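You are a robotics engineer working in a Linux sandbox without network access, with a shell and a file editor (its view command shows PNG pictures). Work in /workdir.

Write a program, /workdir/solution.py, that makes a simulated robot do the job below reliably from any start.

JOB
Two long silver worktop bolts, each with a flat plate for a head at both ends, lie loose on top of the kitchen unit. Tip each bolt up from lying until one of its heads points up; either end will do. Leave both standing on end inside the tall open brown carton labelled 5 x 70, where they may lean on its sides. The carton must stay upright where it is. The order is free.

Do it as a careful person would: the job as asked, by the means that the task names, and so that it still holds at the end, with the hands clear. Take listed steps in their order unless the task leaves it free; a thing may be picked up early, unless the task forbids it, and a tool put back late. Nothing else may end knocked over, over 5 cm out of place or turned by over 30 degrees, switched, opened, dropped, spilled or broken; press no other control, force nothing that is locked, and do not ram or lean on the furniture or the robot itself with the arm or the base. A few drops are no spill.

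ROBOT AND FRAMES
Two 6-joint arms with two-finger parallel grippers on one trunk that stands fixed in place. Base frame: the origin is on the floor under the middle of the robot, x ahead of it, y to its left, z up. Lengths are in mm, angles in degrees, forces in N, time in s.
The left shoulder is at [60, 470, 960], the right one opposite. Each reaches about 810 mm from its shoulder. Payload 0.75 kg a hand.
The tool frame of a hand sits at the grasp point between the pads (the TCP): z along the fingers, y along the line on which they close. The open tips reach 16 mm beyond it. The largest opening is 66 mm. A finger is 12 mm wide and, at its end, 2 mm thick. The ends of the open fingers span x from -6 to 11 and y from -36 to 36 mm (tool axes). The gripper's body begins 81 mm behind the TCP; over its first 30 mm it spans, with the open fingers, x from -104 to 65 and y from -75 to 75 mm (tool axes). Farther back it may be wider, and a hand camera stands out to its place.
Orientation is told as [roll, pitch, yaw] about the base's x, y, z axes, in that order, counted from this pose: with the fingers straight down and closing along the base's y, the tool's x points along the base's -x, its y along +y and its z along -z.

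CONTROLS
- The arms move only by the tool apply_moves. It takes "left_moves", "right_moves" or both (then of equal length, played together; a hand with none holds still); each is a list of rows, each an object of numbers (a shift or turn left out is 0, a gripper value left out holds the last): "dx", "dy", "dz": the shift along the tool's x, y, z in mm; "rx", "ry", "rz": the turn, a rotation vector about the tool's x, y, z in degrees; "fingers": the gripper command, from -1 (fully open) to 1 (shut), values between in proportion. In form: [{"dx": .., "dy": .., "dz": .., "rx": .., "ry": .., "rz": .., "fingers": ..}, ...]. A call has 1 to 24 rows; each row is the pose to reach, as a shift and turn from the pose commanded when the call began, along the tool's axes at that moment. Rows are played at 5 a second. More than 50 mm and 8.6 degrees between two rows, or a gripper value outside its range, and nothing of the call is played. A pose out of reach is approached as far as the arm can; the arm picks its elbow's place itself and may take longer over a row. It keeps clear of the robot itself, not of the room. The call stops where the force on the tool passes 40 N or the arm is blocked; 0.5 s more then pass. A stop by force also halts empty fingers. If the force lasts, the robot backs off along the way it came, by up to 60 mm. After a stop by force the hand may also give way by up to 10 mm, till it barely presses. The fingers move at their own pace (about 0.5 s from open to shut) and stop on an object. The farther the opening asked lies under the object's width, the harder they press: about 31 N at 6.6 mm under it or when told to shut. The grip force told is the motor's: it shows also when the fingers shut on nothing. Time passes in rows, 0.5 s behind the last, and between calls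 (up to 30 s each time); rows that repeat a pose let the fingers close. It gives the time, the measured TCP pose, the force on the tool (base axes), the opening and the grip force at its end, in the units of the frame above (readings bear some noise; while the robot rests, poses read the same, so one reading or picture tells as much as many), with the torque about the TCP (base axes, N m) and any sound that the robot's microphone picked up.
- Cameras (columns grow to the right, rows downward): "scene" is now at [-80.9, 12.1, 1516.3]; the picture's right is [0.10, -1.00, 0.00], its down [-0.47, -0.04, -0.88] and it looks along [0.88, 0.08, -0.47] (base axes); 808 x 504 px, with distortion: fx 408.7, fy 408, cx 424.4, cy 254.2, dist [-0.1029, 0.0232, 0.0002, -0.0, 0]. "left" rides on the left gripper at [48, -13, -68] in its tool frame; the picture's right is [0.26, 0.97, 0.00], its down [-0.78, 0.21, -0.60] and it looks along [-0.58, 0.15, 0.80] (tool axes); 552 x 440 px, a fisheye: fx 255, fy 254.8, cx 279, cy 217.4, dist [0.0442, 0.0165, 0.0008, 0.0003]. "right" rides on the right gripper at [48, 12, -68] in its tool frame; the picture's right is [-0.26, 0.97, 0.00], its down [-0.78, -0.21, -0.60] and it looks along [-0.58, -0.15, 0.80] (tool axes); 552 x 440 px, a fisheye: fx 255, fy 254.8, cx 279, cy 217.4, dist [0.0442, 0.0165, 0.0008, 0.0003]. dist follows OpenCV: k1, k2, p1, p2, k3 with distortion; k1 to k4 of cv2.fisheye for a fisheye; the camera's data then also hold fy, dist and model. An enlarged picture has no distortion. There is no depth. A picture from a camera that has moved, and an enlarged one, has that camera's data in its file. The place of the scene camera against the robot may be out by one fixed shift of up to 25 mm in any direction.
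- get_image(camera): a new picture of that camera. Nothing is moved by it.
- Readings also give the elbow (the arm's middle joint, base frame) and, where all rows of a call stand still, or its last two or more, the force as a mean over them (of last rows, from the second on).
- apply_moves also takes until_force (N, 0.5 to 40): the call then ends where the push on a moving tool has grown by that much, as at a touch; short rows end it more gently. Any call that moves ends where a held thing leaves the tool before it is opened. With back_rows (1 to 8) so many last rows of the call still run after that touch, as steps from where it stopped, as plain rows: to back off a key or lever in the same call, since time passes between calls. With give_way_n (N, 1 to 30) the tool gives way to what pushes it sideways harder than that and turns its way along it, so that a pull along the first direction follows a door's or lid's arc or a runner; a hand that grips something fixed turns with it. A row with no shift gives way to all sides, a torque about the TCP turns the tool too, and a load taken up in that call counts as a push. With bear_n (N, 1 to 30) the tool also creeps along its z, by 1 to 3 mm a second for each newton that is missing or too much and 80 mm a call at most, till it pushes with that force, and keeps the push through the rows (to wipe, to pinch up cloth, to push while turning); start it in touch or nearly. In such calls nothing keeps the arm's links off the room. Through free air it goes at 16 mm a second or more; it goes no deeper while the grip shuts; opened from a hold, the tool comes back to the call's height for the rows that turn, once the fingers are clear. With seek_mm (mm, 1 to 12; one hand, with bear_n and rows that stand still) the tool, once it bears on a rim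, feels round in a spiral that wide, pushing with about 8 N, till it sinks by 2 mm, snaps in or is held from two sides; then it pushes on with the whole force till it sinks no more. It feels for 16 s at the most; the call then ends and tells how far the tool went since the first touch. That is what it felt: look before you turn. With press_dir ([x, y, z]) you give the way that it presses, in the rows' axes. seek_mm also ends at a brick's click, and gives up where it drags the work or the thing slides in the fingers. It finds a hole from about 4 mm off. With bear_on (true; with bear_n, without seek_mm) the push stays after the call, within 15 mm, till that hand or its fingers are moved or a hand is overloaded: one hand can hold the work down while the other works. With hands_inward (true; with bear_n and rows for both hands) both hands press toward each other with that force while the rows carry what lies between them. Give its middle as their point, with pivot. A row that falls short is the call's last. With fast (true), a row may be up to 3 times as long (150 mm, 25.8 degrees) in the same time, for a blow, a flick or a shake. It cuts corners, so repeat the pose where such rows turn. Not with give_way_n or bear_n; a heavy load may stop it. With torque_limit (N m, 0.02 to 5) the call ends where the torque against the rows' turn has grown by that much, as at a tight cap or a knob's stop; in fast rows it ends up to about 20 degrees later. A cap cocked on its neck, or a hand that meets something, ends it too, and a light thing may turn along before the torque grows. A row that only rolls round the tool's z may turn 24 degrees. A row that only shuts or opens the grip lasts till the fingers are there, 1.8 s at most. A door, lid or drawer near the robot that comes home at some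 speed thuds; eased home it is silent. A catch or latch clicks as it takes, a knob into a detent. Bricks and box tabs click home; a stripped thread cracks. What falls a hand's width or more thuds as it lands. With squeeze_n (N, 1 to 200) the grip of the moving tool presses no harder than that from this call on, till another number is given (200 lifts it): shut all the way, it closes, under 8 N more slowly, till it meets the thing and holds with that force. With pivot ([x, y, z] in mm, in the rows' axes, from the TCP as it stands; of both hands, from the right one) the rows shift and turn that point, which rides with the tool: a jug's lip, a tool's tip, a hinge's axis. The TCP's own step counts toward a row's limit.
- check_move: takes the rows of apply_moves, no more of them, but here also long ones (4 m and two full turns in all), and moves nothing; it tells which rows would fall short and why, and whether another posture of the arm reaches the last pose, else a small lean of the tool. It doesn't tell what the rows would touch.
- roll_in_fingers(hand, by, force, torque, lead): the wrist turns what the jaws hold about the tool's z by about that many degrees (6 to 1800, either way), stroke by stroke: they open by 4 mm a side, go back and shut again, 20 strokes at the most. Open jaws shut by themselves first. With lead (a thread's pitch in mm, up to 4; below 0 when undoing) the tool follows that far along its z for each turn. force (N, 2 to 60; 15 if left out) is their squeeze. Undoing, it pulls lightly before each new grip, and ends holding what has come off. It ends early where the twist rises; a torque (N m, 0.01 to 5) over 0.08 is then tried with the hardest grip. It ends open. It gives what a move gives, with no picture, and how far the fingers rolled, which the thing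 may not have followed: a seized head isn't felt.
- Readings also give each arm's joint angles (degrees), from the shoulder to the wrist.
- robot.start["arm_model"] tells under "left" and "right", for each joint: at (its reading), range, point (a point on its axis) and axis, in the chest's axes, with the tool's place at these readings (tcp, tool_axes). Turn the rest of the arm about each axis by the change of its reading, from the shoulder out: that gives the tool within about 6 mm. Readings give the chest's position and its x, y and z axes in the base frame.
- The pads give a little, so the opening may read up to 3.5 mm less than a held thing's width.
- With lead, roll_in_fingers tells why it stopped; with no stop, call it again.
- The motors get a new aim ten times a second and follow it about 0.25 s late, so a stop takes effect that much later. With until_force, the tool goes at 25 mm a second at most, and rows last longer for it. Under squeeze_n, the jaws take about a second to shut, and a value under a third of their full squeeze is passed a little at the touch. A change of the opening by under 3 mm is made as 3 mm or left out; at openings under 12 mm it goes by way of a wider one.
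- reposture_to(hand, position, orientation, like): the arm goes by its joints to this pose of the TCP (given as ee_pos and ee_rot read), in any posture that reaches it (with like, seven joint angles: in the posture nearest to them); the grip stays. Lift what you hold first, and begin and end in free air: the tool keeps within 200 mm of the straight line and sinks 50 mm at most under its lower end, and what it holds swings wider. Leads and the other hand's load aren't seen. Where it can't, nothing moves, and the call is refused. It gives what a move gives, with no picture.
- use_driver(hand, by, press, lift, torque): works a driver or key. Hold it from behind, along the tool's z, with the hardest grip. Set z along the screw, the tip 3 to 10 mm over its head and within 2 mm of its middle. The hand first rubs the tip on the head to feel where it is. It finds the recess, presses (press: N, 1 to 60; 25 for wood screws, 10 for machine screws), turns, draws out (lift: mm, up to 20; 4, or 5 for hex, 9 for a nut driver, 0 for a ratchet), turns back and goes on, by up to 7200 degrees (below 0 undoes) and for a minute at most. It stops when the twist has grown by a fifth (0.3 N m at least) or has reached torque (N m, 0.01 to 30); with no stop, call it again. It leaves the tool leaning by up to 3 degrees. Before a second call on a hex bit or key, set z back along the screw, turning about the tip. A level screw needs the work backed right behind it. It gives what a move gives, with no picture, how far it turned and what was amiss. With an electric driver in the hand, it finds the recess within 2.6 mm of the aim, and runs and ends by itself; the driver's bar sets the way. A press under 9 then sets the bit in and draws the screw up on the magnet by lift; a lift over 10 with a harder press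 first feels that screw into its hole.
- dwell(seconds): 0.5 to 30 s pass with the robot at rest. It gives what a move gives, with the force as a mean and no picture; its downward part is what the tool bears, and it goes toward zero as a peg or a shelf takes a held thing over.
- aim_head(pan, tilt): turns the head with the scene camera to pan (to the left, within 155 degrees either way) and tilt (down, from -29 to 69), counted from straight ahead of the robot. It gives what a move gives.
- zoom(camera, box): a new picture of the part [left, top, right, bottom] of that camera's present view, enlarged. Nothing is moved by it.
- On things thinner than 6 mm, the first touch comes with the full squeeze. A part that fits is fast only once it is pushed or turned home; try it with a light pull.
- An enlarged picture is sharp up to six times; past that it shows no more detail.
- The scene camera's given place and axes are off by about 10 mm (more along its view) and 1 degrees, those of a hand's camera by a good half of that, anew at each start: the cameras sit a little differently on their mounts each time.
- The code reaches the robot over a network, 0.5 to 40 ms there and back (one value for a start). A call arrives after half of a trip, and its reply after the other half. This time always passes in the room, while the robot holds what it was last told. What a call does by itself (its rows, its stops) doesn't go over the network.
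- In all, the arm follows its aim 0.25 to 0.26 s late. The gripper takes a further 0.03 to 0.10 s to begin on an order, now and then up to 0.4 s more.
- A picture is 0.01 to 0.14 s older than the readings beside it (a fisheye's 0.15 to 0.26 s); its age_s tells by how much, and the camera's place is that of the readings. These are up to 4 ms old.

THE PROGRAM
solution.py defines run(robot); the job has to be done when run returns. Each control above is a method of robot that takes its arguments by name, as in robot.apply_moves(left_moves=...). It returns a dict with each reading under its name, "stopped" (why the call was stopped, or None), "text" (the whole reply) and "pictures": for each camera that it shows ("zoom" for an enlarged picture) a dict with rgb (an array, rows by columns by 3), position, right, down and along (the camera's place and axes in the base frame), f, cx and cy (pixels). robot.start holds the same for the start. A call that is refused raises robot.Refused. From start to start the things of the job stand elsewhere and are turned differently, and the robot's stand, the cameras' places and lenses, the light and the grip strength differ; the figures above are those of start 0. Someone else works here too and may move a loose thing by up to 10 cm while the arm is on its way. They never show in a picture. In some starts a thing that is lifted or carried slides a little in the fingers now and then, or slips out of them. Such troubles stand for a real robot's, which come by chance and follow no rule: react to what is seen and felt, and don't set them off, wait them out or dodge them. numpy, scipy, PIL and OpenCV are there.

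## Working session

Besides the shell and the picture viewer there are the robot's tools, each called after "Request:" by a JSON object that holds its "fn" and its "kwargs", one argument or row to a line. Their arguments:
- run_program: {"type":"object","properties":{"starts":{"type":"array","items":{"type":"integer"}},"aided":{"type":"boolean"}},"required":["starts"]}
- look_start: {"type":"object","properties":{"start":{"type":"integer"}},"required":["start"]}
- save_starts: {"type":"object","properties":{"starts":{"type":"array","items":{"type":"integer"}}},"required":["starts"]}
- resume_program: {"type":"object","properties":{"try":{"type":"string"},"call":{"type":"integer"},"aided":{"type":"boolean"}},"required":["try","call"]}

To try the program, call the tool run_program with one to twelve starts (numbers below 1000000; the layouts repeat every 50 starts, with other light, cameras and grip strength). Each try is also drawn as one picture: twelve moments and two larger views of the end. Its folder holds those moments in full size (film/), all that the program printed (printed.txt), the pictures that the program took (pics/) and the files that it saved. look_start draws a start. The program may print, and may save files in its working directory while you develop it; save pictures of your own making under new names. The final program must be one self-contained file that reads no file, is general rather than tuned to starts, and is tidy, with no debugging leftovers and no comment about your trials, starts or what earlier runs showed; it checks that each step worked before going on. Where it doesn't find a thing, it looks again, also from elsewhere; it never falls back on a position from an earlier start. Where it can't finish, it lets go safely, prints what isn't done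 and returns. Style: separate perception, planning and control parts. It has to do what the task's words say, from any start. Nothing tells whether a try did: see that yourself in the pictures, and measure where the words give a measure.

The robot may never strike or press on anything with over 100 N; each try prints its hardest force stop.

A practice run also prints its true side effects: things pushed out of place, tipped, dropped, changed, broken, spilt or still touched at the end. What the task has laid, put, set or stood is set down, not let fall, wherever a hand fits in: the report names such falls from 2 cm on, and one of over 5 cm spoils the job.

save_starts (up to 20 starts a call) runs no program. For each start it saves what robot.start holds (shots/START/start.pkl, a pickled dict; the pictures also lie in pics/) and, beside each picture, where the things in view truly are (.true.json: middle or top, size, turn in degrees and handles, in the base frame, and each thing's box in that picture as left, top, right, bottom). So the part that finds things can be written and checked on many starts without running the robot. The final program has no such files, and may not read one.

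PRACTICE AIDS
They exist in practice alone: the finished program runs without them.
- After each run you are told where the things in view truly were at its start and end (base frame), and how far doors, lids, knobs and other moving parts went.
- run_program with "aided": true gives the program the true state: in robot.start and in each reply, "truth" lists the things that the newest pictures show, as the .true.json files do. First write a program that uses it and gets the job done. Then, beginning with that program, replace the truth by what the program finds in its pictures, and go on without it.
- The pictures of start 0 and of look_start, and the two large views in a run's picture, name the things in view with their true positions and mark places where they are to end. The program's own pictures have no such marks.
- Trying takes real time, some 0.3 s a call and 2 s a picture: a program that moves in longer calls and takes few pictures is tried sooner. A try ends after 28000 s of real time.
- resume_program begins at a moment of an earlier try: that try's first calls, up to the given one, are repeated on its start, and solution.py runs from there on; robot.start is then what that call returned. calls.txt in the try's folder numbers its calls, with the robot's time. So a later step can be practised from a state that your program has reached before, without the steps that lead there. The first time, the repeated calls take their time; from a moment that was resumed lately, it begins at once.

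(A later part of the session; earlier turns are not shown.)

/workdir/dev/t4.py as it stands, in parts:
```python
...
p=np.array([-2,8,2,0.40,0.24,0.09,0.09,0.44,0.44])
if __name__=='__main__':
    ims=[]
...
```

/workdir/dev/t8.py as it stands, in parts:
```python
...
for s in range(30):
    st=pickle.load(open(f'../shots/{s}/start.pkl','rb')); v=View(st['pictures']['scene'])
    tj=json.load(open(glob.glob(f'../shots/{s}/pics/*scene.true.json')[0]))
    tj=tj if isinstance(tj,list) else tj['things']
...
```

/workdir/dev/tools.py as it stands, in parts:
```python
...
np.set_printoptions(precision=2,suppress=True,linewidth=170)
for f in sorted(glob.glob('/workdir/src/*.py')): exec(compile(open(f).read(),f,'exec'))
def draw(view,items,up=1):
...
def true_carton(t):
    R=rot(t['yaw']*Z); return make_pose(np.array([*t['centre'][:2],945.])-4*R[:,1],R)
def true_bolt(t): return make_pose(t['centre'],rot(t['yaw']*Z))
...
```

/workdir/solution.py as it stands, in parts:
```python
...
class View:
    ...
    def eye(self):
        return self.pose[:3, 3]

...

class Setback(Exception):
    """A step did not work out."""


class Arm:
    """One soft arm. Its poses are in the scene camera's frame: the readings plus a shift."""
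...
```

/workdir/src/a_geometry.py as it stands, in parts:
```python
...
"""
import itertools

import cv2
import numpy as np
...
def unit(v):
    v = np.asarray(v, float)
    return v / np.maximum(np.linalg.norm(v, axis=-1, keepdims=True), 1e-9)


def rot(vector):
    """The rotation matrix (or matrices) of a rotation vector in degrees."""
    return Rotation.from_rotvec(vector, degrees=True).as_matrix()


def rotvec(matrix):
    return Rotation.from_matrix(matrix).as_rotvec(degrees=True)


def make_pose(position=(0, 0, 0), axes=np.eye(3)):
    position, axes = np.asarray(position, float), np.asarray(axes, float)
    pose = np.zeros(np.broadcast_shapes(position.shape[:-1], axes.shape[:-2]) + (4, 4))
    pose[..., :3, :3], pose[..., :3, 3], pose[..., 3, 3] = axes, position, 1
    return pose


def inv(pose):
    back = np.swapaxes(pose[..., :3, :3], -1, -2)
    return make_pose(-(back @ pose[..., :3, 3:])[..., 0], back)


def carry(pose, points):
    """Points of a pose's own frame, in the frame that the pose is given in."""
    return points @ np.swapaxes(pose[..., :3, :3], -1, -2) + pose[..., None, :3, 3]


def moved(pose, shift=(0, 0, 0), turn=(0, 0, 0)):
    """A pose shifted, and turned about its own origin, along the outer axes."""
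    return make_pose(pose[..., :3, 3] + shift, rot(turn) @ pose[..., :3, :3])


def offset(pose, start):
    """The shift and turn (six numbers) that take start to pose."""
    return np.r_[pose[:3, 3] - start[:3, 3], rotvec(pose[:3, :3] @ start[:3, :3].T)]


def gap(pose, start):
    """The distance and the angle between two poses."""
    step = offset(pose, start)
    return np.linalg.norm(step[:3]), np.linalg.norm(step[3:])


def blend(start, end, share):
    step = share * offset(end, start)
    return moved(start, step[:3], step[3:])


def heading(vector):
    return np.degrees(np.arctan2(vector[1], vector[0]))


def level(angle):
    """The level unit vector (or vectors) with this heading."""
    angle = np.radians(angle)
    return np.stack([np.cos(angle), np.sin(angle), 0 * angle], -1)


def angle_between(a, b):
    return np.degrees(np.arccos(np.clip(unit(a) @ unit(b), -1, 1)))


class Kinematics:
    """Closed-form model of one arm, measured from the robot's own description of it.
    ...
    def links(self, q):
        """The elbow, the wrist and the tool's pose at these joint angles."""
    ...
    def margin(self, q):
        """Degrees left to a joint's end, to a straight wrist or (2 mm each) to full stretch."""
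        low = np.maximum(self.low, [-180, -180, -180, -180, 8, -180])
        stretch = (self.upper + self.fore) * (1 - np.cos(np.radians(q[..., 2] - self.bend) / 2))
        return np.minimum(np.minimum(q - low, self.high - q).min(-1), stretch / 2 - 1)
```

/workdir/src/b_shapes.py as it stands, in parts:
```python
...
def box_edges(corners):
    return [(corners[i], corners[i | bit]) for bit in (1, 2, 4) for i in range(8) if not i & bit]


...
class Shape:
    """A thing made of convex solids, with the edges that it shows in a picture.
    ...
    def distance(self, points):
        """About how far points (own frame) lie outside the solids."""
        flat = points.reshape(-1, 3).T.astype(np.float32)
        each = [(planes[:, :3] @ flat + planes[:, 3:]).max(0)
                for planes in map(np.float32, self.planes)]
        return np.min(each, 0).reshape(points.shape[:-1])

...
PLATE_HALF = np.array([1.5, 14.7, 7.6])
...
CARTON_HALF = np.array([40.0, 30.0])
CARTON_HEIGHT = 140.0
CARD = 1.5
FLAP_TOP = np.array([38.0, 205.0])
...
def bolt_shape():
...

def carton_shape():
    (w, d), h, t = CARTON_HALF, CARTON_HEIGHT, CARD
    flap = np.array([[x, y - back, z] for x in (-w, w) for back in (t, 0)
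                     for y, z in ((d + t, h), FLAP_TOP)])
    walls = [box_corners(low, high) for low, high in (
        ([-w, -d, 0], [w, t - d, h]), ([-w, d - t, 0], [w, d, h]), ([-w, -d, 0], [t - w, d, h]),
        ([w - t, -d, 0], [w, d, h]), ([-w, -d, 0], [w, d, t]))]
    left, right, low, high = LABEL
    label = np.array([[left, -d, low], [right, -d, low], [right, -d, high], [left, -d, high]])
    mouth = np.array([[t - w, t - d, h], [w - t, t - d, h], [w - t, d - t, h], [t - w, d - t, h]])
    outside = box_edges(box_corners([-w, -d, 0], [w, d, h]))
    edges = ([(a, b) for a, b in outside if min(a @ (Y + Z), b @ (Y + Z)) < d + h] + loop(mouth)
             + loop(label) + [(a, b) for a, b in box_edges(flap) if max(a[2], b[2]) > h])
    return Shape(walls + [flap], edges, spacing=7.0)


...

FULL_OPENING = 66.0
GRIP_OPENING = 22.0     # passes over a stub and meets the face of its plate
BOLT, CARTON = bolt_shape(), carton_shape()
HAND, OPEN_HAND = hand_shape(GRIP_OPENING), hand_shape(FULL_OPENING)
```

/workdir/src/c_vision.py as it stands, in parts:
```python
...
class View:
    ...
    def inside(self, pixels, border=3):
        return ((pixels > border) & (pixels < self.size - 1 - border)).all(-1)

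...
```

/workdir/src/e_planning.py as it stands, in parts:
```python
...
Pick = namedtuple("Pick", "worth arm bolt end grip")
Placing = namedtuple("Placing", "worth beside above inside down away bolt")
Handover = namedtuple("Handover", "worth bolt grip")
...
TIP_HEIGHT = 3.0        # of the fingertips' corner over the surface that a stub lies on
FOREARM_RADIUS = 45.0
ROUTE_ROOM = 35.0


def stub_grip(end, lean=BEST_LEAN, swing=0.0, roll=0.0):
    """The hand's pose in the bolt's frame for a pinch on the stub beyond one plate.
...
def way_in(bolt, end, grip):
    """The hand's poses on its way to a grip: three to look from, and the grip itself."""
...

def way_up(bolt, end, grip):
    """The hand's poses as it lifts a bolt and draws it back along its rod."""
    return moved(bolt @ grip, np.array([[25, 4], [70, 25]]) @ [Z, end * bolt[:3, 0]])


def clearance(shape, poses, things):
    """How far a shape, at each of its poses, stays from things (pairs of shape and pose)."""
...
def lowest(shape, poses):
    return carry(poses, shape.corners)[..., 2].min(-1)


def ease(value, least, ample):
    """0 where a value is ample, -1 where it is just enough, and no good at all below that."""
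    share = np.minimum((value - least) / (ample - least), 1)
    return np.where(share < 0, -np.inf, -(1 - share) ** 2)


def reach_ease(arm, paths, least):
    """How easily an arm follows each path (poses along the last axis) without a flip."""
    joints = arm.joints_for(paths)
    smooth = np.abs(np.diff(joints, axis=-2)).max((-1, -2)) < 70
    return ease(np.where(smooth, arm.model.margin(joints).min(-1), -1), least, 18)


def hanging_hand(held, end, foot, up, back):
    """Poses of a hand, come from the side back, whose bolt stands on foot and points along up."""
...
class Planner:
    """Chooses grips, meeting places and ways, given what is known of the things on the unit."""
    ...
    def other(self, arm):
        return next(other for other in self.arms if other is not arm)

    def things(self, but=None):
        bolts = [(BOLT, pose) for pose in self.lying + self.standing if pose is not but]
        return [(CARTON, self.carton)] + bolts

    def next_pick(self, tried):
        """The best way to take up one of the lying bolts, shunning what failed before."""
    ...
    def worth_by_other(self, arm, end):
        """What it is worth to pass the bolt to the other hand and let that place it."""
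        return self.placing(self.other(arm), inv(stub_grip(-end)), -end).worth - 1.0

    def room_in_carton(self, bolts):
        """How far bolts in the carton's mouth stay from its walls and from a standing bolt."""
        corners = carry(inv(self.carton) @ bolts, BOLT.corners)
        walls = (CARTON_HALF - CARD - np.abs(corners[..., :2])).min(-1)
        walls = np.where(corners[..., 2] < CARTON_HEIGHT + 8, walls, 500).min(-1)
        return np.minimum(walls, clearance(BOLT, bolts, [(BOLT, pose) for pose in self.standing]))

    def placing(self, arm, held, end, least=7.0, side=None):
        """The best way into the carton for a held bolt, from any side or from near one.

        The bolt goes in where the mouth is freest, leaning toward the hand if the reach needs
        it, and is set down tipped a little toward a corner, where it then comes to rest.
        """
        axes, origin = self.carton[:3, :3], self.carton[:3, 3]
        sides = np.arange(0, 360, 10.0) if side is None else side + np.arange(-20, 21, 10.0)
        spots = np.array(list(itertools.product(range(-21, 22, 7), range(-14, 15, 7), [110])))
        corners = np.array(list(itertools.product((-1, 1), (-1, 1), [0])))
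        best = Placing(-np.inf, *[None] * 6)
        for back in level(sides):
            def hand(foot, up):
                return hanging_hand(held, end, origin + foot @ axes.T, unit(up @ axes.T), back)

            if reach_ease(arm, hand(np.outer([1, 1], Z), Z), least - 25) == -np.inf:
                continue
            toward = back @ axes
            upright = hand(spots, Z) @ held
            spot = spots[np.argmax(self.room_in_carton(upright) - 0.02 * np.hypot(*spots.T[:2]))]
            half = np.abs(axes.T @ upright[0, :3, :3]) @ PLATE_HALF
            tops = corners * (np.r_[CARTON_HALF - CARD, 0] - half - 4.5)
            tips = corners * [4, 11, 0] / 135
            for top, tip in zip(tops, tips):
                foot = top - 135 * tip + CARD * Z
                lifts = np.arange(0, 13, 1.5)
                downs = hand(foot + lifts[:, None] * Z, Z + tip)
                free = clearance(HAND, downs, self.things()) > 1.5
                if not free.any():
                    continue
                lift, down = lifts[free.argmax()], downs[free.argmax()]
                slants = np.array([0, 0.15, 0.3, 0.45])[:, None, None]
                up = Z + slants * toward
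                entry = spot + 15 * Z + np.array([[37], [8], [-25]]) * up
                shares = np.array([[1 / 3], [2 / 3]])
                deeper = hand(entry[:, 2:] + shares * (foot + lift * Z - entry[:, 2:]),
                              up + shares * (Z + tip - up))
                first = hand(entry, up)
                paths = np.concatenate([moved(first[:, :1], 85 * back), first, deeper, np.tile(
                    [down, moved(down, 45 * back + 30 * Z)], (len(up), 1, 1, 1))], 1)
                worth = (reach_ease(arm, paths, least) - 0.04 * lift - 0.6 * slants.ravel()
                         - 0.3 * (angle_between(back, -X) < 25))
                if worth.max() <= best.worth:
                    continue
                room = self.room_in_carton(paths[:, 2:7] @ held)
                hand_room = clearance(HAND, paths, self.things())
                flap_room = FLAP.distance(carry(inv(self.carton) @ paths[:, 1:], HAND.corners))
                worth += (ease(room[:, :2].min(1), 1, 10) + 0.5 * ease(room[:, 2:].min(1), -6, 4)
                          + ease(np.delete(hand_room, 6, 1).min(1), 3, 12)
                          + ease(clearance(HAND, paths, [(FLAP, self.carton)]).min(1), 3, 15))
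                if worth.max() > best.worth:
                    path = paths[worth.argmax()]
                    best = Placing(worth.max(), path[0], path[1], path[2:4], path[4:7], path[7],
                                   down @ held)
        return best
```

```bash
cd /workdir; python - <<'EOF'
p='src/a_geometry.py'; s=open(p).read()
s=s.replace("import itertools\n","import itertools\nfrom collections import namedtuple\n")
open(p,'w').write(s)
p='src/b_shapes.py'; s=open(p).read()
s=s.replace('''def carton_shape():
    (w, d), h, t = CARTON_HALF, CARTON_HEIGHT, CARD
    flap = np.array([[x, y - back, z] for x in (-w, w) for back in (t, 0)
                     for y, z in ((d + t, h), FLAP_TOP)])
''','''def flap_shape():
    (w, d), h, t = CARTON_HALF, CARTON_HEIGHT, CARD
    corners = np.array([[x, y - back, z] for x in (-w, w) for back in (t, 0)
                        for y, z in ((d + t, h), FLAP_TOP)])
    return Shape([corners], box_edges(corners), spacing=7.0)


def carton_shape():
    (w, d), h, t = CARTON_HALF, CARTON_HEIGHT, CARD
    flap = flap_shape().corners
''')
s=s.replace("BOLT, CARTON = bolt_shape(), carton_shape()","BOLT, CARTON, FLAP = bolt_shape(), carton_shape(), flap_shape()")
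open(p,'w').write(s)
p='src/e_planning.py'; s=open(p).read()
s=s[:s.index("    def placing(self")]
s+='''    def placing(self, arm, held, end, least=7.0, side=None):
        """The best way into the carton for a held bolt, from any side or from near this one.

        The bolt goes in where the mouth is freest, leaning toward the hand if the reach needs
        it, and is set down tipped a little toward a corner, where it then comes to rest.
        """
        best = Placing(-np.inf, *[None] * 7)
        for side in np.arange(0, 360, 10.0) if side is None else side + np.arange(-20, 21, 10.0):
            back = level(side)

            def hand(foot, up):
                return hanging_hand(held, end, carry(self.carton, foot.reshape(-1, 3)).reshape(
                    foot.shape), unit(up @ self.carton[:3, :3].T), back)

            if arm.model.margin(arm.joints_for(hand(CARD * Z, Z))) < -25:
                continue
            spot = self.freest_spot(hand, held)
            for foot, up in self.resting_places(hand, held):
                paths = self.ways_down(hand, back, spot, foot, up)
                worth = (reach_ease(arm, paths, least) - 0.04 * (foot[2] - CARD) - 0.6 * SLANTS
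                         - 0.3 * (angle_between(back, -X) < 25))
                if worth.max() > best.worth:
                    worth += self.room_ease(paths, held)
                if worth.max() > best.worth:
                    path = paths[worth.argmax()]
                    best = Placing(worth.max(), side, path[0], path[1], path[2:4], path[4:7],
                                   path[7], path[6] @ held)
        return best

    def freest_spot(self, hand, held):
        """Where in the mouth the lower plate has the most room (the carton's frame)."""
        spots = np.array(list(itertools.product(range(-21, 22, 7), range(-14, 15, 7), [110.0])))
        room = self.room_in_carton(hand(spots, Z) @ held)
        return spots[np.argmax(room - 0.02 * np.hypot(*spots.T[:2]))] * [1, 1, 0]

    def resting_places(self, hand, held):
        """For each corner: the bolt's foot, as low as the rim lets the hand go, and its rod."""
        half = np.abs((inv(self.carton) @ hand(0 * Z, Z) @ held)[:3, :3]) @ PLATE_HALF
        for corner in itertools.product((-1, 1), (-1, 1), [0]):
            tipped = np.multiply(corner, [4, 11, 0])
            foot = corner * (np.r_[CARTON_HALF - CARD, 0] - half - 4.5) - tipped
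            feet, up = foot + np.outer(CARD + np.arange(0, 13, 1.5), Z), Z + tipped / 135
            free = clearance(HAND, hand(feet, up), self.things()) > 1.5
            if free.any():
                yield feet[free.argmax()], up

    def ways_down(self, hand, back, spot, foot, up):
        """For each slant: the hand beside, above and in the carton, down, and away again."""
        slanted = Z + SLANTS[:, None, None] * (back @ self.carton[:3, :3])
        feet = spot + (CARTON_HEIGHT - 15) * Z + np.array([[37], [8], [-25]]) * slanted
        entry = hand(feet, slanted)
        shares = np.array([[1], [2], [3]]) / 3
        down = hand(feet[:, 2:] + shares * (foot - feet[:, 2:]), slanted + shares * (up - slanted))
        return np.concatenate([moved(entry[:, :1], 85 * back), entry, down,
                               moved(down[:, 2:], 45 * back + 30 * Z)], 1)

    def room_ease(self, paths, held):
        bolt_room = self.room_in_carton(paths[:, 2:7] @ held)
        hand_room = clearance(HAND, np.delete(paths, 6, 1), self.things()).min(1)
        flap_room = clearance(HAND, paths, [(FLAP, self.carton)]).min(1)
        return (ease(bolt_room[:, :2].min(1), -2, 10) + 0.5 * ease(bolt_room[:, 2:].min(1), -6, 4)
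                + ease(hand_room, 3, 12) + ease(flap_room, 3, 15))

    def handover(self, giver, held, end):
        """Where to hold a bolt, low over the unit, so that the other hand can take its far end."""
        taker, grip = self.other(giver), stub_grip(-end)
        toward_giver = 90 * np.sign(giver.model.shoulder[1])
        places = list(itertools.product((-90, -45, 0), range(-150, 151, 50), (90, 150, 210, 270)))
        places = np.array(places) + [self.carton[0, 3], 0, self.table]
        turns = [rot((toward_giver + 90 - 90 * end + yaw) * Z) @ rot(tilt * Y)
                 for yaw in (-30, 0, 30) for tilt in (-15, 0, 15)]
        axes = np.array([rot(-roll * np.sign(turn[1, 0]) * turn[:, 0]) @ turn
                         for turn in turns for roll in (0, 25, 50, 75)])
        bolts = make_pose(places[:, None], axes).reshape(-1, 4, 4)
        taking = bolts[:, None] @ way_in(np.eye(4), -end, grip)
        giving = bolts[:, None] @ np.array([inv(held), way_off(np.eye(4), end, inv(held))])
        worth = (reach_ease(taker, taking, 5) + reach_ease(giver, giving, 5)
                 + (bolts[:, 0, 3] - self.carton[0, 3]) / 150 - (bolts[:, 2, 3] - self.table) / 400)
        order = np.argsort(-worth)[:400]
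        hands = np.concatenate([taking[order], giving[order]], 1)
        room = np.minimum(self.room_for(HAND, hands).min(1), self.room_for(BOLT, bolts[order]))
        worth = worth[order] + ease(room, 30, 60)
        return Handover(worth.max(), bolts[order[worth.argmax()]], grip)

    def room_for(self, shape, poses, more=()):
        return np.minimum(clearance(shape, poses, self.things() + list(more)),
                          lowest(shape, poses) - self.table + 15)

    def route(self, arm, goal, held=None, more=()):
        """Joint angles to pass through on the way to goal, clear of the things and the unit."""
        more = [(OPEN_HAND, self.other(arm).pose), *more]
        shares = np.linspace(0, 1, 16)[:, None]
        middle = (arm.aim + goal) / 2
        detours = itertools.product((0, -20, 20), (0, -15, -30), (0, -20, 20), [0], (0, -35), [0])
        best = -np.inf, None
        for detour in sorted(detours, key=np.linalg.norm):
            via = np.clip(middle + detour, arm.model.low + 3, arm.model.high - 3)
            path = np.vstack([arm.aim + shares * (via - arm.aim), via + shares * (goal - via)])
            elbows, wrists, hands = arm.model.links(path)
            hands = moved(hands, arm.shift)
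            forearms = arm.shift + elbows + np.linspace(0, 1, 6)[:, None, None] * (wrists - elbows)
            rooms = [self.room_for(OPEN_HAND if held is None else HAND, hands, more),
                     CARTON.distance(carry(inv(self.carton), forearms)).min(0) - FOREARM_RADIUS,
                     *([] if held is None else [self.room_for(BOLT, hands @ held, more)])]
            spare = min((room - min(ROUTE_ROOM, room[0] - 2, room[-1] - 2)).min() for room in rooms)
            spare = min(spare, arm.model.margin(path[1:-1]).min() + 3)
            if spare > best[0]:
                best = spare, [via, goal]
            if spare >= 0:
                break
        if best[0] < -15:
            raise Setback(f"the {arm.side} arm has no clear way")
        return best[1]
'''
s=s.replace('"worth beside above inside down away bolt"','"worth side beside above inside down away bolt"')
s=s.replace('''FOREARM_RADIUS = 45.0
ROUTE_ROOM = 35.0
''','''SLANTS = np.array([0, 0.15, 0.3, 0.45])     # of a bolt as it enters the carton
FOREARM_RADIUS = 45.0
ROUTE_ROOM = 35.0


class Setback(Exception):
    """A step did not work out."""
''')
s=s.replace('''def way_up(bolt, end, grip):''','''def way_off(bolt, end, grip):
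    """The pose of a hand that has let go of a stub and drawn back from it."""
    hand = bolt @ grip
    return moved(hand, 30 * end * bolt[:3, 0] - 40 * hand[:3, 2])


def way_up(bolt, end, grip):''')
open(p,'w').write(s)

p='src/f_control.py'; s=open(p).read()
s=s.replace("FULL_OPENING = 66.0\n","").replace('''class Setback(Exception):
    """A step did not work out."""


''','')
open(p,'w').write(s)
EOF
cat > src/f_control.py <<'EOF'


# ======================================================================================
# Control
# ======================================================================================

TOOL_DOWN = np.diag([-1.0, 1.0, -1.0])
JOINT_FRICTION = np.array([0.17, 0.9, 0.5, 0.25, 0.25, 0.25])   # the lead that gets a joint going
JOINT_SAG = np.array([0.0, -0.7, 0.15, 0.0, 0.0, 0.0])          # the lead that bears its weight


class Arm:
    """One soft arm. Its pose is what it reads, put right by what the cameras last saw."""

    def __init__(self, robot, side):
        self.robot, self.side = robot, side
        self.model = Kinematics(robot.start, side)
        self.shift, self.twist = np.zeros(3), np.zeros(3)
        self.trim = np.zeros(6)
        self.fingers = -1.0
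        self.note(robot.start)
        self.command, self.aim, self.home = self.reading, self.joints, self.joints

    def note(self, reply):
        axes = Rotation.from_euler("xyz", reply[f"{self.side}_ee_rot"], degrees=True).as_matrix()
        self.reading = make_pose(reply[f"{self.side}_ee_pos"], axes @ TOOL_DOWN)
        self.opening = reply[f"{self.side}_grip_width"]

    @property
    def joints(self):
        return self.model.joints(self.reading)

    @property
    def pose(self):
        return moved(self.reading, self.shift, self.twist)

    def correct(self, pose):
        """Take it that the hand truly is at this pose."""
        self.shift, self.twist = np.split(offset(pose, self.reading), 2)

    def joints_for(self, poses):
        return self.model.joints(moved(poses, -self.shift, -self.twist))

    def play(self, commands):
        """Send command poses as rows, split so that none is too long."""
        poses = []
        for last, pose in zip([self.command] + commands, commands):
            parts = int(max(np.divide(gap(pose, last), (48, 8.3)))) + 1
            poses += [blend(last, pose, (k + 1) / parts) for k in range(parts)]
        for first in range(0, len(poses), 24):
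            steps = inv(self.command) @ np.array(poses[first:first + 24])
            rows = [dict(zip(("dx", "dy", "dz", "rx", "ry", "rz", "fingers"),
                             map(float, (*step[:3, 3], *rotvec(step[:3, :3]), self.fingers))))
                    for step in steps]
            reply = self.robot.apply_moves(**{f"{self.side}_moves": rows})
            self.note(reply)
            if reply["stopped"] or "out of reach" in reply["text"]:
                print(reply["text"][-600:]) #DBG
                self.command, self.aim = self.reading, self.joints
                raise Setback(f"the {self.side} arm stopped short: {reply['stopped'] or 'no reach'}")
            self.command = poses[first + len(rows) - 1]

    def follow(self, path):
        """Run through joint angles. Each joint's command leads by its friction, till it is there."""
        leads, lead = [], np.zeros(6)
        for step in np.diff([self.aim, *path], axis=0):
            lead = np.clip(lead + 8 * step, -JOINT_FRICTION, JOINT_FRICTION)
            leads.append(lead)
        self.aim = path[-1]
        joints = np.vstack([np.add(path, leads), self.aim + lead, self.aim + lead, self.aim])
        self.play(list(self.model.pose(joints + self.trim + JOINT_SAG)))
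        LOG.append((self.side, path, self.trim.copy(), lead, self.joints)) #DBG

    def swing(self, stations):
        """Go through these joint angles, all joints moving evenly from one to the next."""
        shares = np.linspace(0, 1, 100)[:, None]
        path = np.vstack([a + shares * (b - a) for a, b in zip([self.aim, *stations], stations)])
        poses = self.model.pose(path)
        efforts = [max(np.divide(gap(a, b), (28, 7))) for a, b in zip(poses, poses[1:])]
        done = np.cumsum([0] + efforts)
        marks = np.linspace(0, done[-1], int(done[-1]) + 2)[1:-1]
        self.follow([*path[np.searchsorted(done, marks)], path[-1]])

    def glide(self, *poses, step=15.0):
        """Go in straight lines through these poses, by so many millimetres a row."""
        path, start = [], moved(self.model.pose(self.aim), self.shift, self.twist)
        for pose in poses:
            rows = int(max(np.divide(gap(pose, start), (step, step / 3)))) + 1
            path += [blend(start, pose, (k + 1) / rows) for k in range(rows)]
            start = pose
        path = self.joints_for(np.array(path))
        if np.abs(np.diff([self.aim, *path], axis=0)).max() > 60:
            raise Setback(f"the {self.side} wrist would have to flip")
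        self.follow(path)

    def settle(self, within=1.5):
        """In free air: trim the command till the arm reads what it aims at."""
        for _ in range(3):
            if np.less(gap(self.reading, self.model.pose(self.aim)), (within, 1.5)).all():
                break
            goal, self.aim = self.aim, self.joints
            self.trim += 0.5 * (goal - self.aim)
            self.follow([goal])

    def relax(self):
        """Stop pressing on whatever the hand has met."""
        self.aim = self.joints
        self.follow([self.aim])

    def grip(self, opening):
        self.fingers = 1 - 2 * opening / FULL_OPENING
        self.play([self.command] * 4)
EOF
cat > dev/t10.py <<'EOF'
from tools import *
class R: pass
def setup(s):
    st=pickle.load(open(f'../shots/{s}/start.pkl','rb')); r=R(); r.start=st
    tj=json.load(open(glob.glob(f'../shots/{s}/pics/*scene.true.json')[0])); tj=tj if isinstance(tj,list) else tj['things']
    arms=[Arm(r,'left'),Arm(r,'right')]; P=Planner(arms)
    P.carton=true_carton([t for t in tj if 'box' in t['name']][0]); P.lying=[true_bolt(t) for t in tj if 'bolt' in t['name']]
    return arms,P
def goto(P,A,pose,held=None):
    q=A.joints_for(pose); a0=A.aim; st=P.route(A,q,held); A.aim=q; A.reading=pose
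    return (st[0]-(a0+q)/2).round()[[0,1,2,4]].astype(int).tolist() if np.abs(st[0]-(a0+q)/2).max()>1 else ''
def put(A,pose): A.aim=A.joints_for(pose); A.reading=pose
def sim(arms,P):
    out=[]
    while P.lying:
        t0=time.time(); k=P.next_pick([]); t1=time.time()
        if k is None: out.append('NO PICK'); break
        A=k.arm; end=k.end; o=f'{A.side[0]}{end:+d} {k.worth:.2f} ({t1-t0:.1f}s)'
        try:
            o+=str(goto(P,A,way_in(k.bolt,end,k.grip)[0])); put(A,way_up(k.bolt,end,k.grip)[-1]); P.lying=[b for b in P.lying if b is not k.bolt]
            lean=np.degrees(np.arcsin(abs(k.grip[0,2]))); held=inv(stub_grip(end,5*round(lean/5)))
            pl=P.placing(A,held,end); ow=P.worth_by_other(A,end); o+=f' lean{lean:.0f} own {pl.worth:.2f} oth {ow:.2f}'
            if pl.worth<ow:
                t0=time.time(); h=P.handover(A,held,end); o+=f' HAND {h.worth:.2f} {(h.bolt[:3,3]-[P.carton[0,3],0,945]).round().tolist()} roll{np.degrees(np.arccos(h.bolt[2,2])):.0f} ({time.time()-t0:.1f}s)'
                o+=str(goto(P,A,h.bolt@inv(held),held)); B=P.other(A); o+=str(goto(P,B,way_in(h.bolt,-end,h.grip)[0])); put(B,h.bolt@h.grip)
                put(A,way_off(h.bolt,end,inv(held))); o+=str(goto(P,A,A.model.pose(A.home)))
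                A,held,end=B,inv(h.grip),-end; pl=P.placing(A,held,end)
            if pl.worth==-np.inf: out.append(o+' NO PLACE'); break
            L=inv(P.carton)@pl.bolt; foot=L[:3,3]-75*end*L[:3,0]
            o+=f' foot{foot.round().astype(int).tolist()} slant{angle_between(end*(pl.above@held)[:3,0],Z):.0f} room{P.room_in_carton(pl.inside@held).min():.0f}'
            o+=str(goto(P,A,pl.beside,held)); put(A,pl.away); P.standing.append(pl.bolt); o+=str(goto(P,A,A.model.pose(A.home)))
        except Setback as e: out.append(o+' '+str(e)); break
        out.append(o)
    return out
if __name__=='__main__':
    for s in map(int,sys.argv[1:]):
        arms,P=setup(s); print(s,P.carton[:2,3].round(),round(heading(P.carton[:3,0]))); 
        for o in sim(arms,P): print('    ',o,flush=True)
EOF
cd dev; sed -i 's/^for f in sorted(glob/LOG=[]\nfor f in sorted(glob/' tools.py; timeout 560 python t10.py 0 1 2 3 4 5
```

```text
0 [490.  13.] 133
     l-1 -0.57 (1.4s) lean25 own -0.21 oth -inf foot[-17, 4, 4] slant9 room12[20, 0, 0, 0]
     r-1 -1.44 (0.8s) lean25 own -inf oth -1.44 HAND -0.83 [-90.0, 150.0, 90.0] roll52 (0.2s)[20, -30, 0, -35] foot[19, 3, 12] slant0 room12
1 [ 394. -149.] -75
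     r+1 -0.34 (1.6s) lean25 own -0.34 oth -1.30 foot[-14, 2, 4] slant0 room17[0, -15, 0, 0][0, -15, 0, 0]
     l+1 -0.98 (0.9s) lean25 own -0.98 oth -1.12 foot[-21, 2, 12] slant17 room5
2 [ 371. -193.] -65
     r-1 -0.12 (1.5s) lean25 own -0.12 oth -1.69 foot[-15, -4, 5] slant0 room20[-20, -15, 0, 0][0, -15, 0, 0]
     l+1 -1.15 (0.8s) lean25 own -2.05 oth -1.15 HAND -0.23 [0.0, 50.0, 90.0] roll52 (0.2s)[0, -15, -20, 0] foot[19, 3, 5] slant0 room8[0, -30, -20, -35]
3 [374.  52.] 159
     l-1 -0.12 (1.4s) lean25 own -0.12 oth -inf foot[-14, -3, 4] slant0 room18
     r-1 -1.95 (0.8s) lean25 own -inf oth -1.53 HAND -0.75 [0.0, 0.0, 270.0] roll76 (0.2s)[0, -15, 0, 0] foot[20, 3, 12] slant0 room6[0, -15, 0, 0][0, -15, 0, 0]
4 [430. -33.] -69
     r-1 -0.12 (1.6s) lean25 own -0.12 oth -1.44 foot[-14, -3, 5] slant0 room19[0, -15, 0, 0]
     l+1 -0.54 (0.8s) lean25 own -0.54 oth -1.17 foot[16, -4, 5] slant9 room8[0, -30, 20, 0]
5 [ 435. -134.] -127
     r-1 -0.13 (1.5s) lean25 own -0.13 oth -1.54 foot[-17, 4, 4] slant0 room12[0, -15, 0, 0][20, -15, -20, -35]
     l-1 -0.35 (0.8s) lean25 own -0.35 oth -1.58 foot[15, -5, 5] slant17 room9
```

```bash
cd /workdir; cd dev; timeout 560 python t10.py $(seq 6 29) > ../dbg/plan.txt 2>&1; grep -c . ../dbg/plan.txt; grep -B2 -E "NO |clear way|Error" ../dbg/plan.txt; grep -c HAND ../dbg/plan.txt; grep -oE "HAND [^(]*" ../dbg/plan.txt; grep -oE "room-?[0-9]+" ../dbg/plan.txt | sort | uniq -c | sort -k2.5n | tr '\n' ' '
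```

```text
72
10 [385.   8.] 44
     r+1 -0.35 (2.1s) lean25 own -0.35 oth -inf foot[15, -3, 5] slant0 room12
     l-1 -1.41 (0.8s) lean25 own -inf oth -1.41 HAND -0.60 [-45.0, -150.0, 90.0] roll52 (0.2s) the left arm has no clear way
6
HAND -0.60 [-45.0, -150.0, 90.0] roll52 
HAND -0.23 [0.0, 150.0, 90.0] roll52 
HAND -0.53 [-45.0, -150.0, 90.0] roll52 
HAND -0.72 [0.0, -50.0, 270.0] roll76 
HAND -0.27 [0.0, 50.0, 90.0] roll52 
HAND -0.71 [0.0, -50.0, 270.0] roll76 
      1 room19       1 room21       1 room7       2 room17       2 room5       2 room8       3 room11       3 room14       3 room6       4 room10       5 room9       9 room12      11 room13 
```

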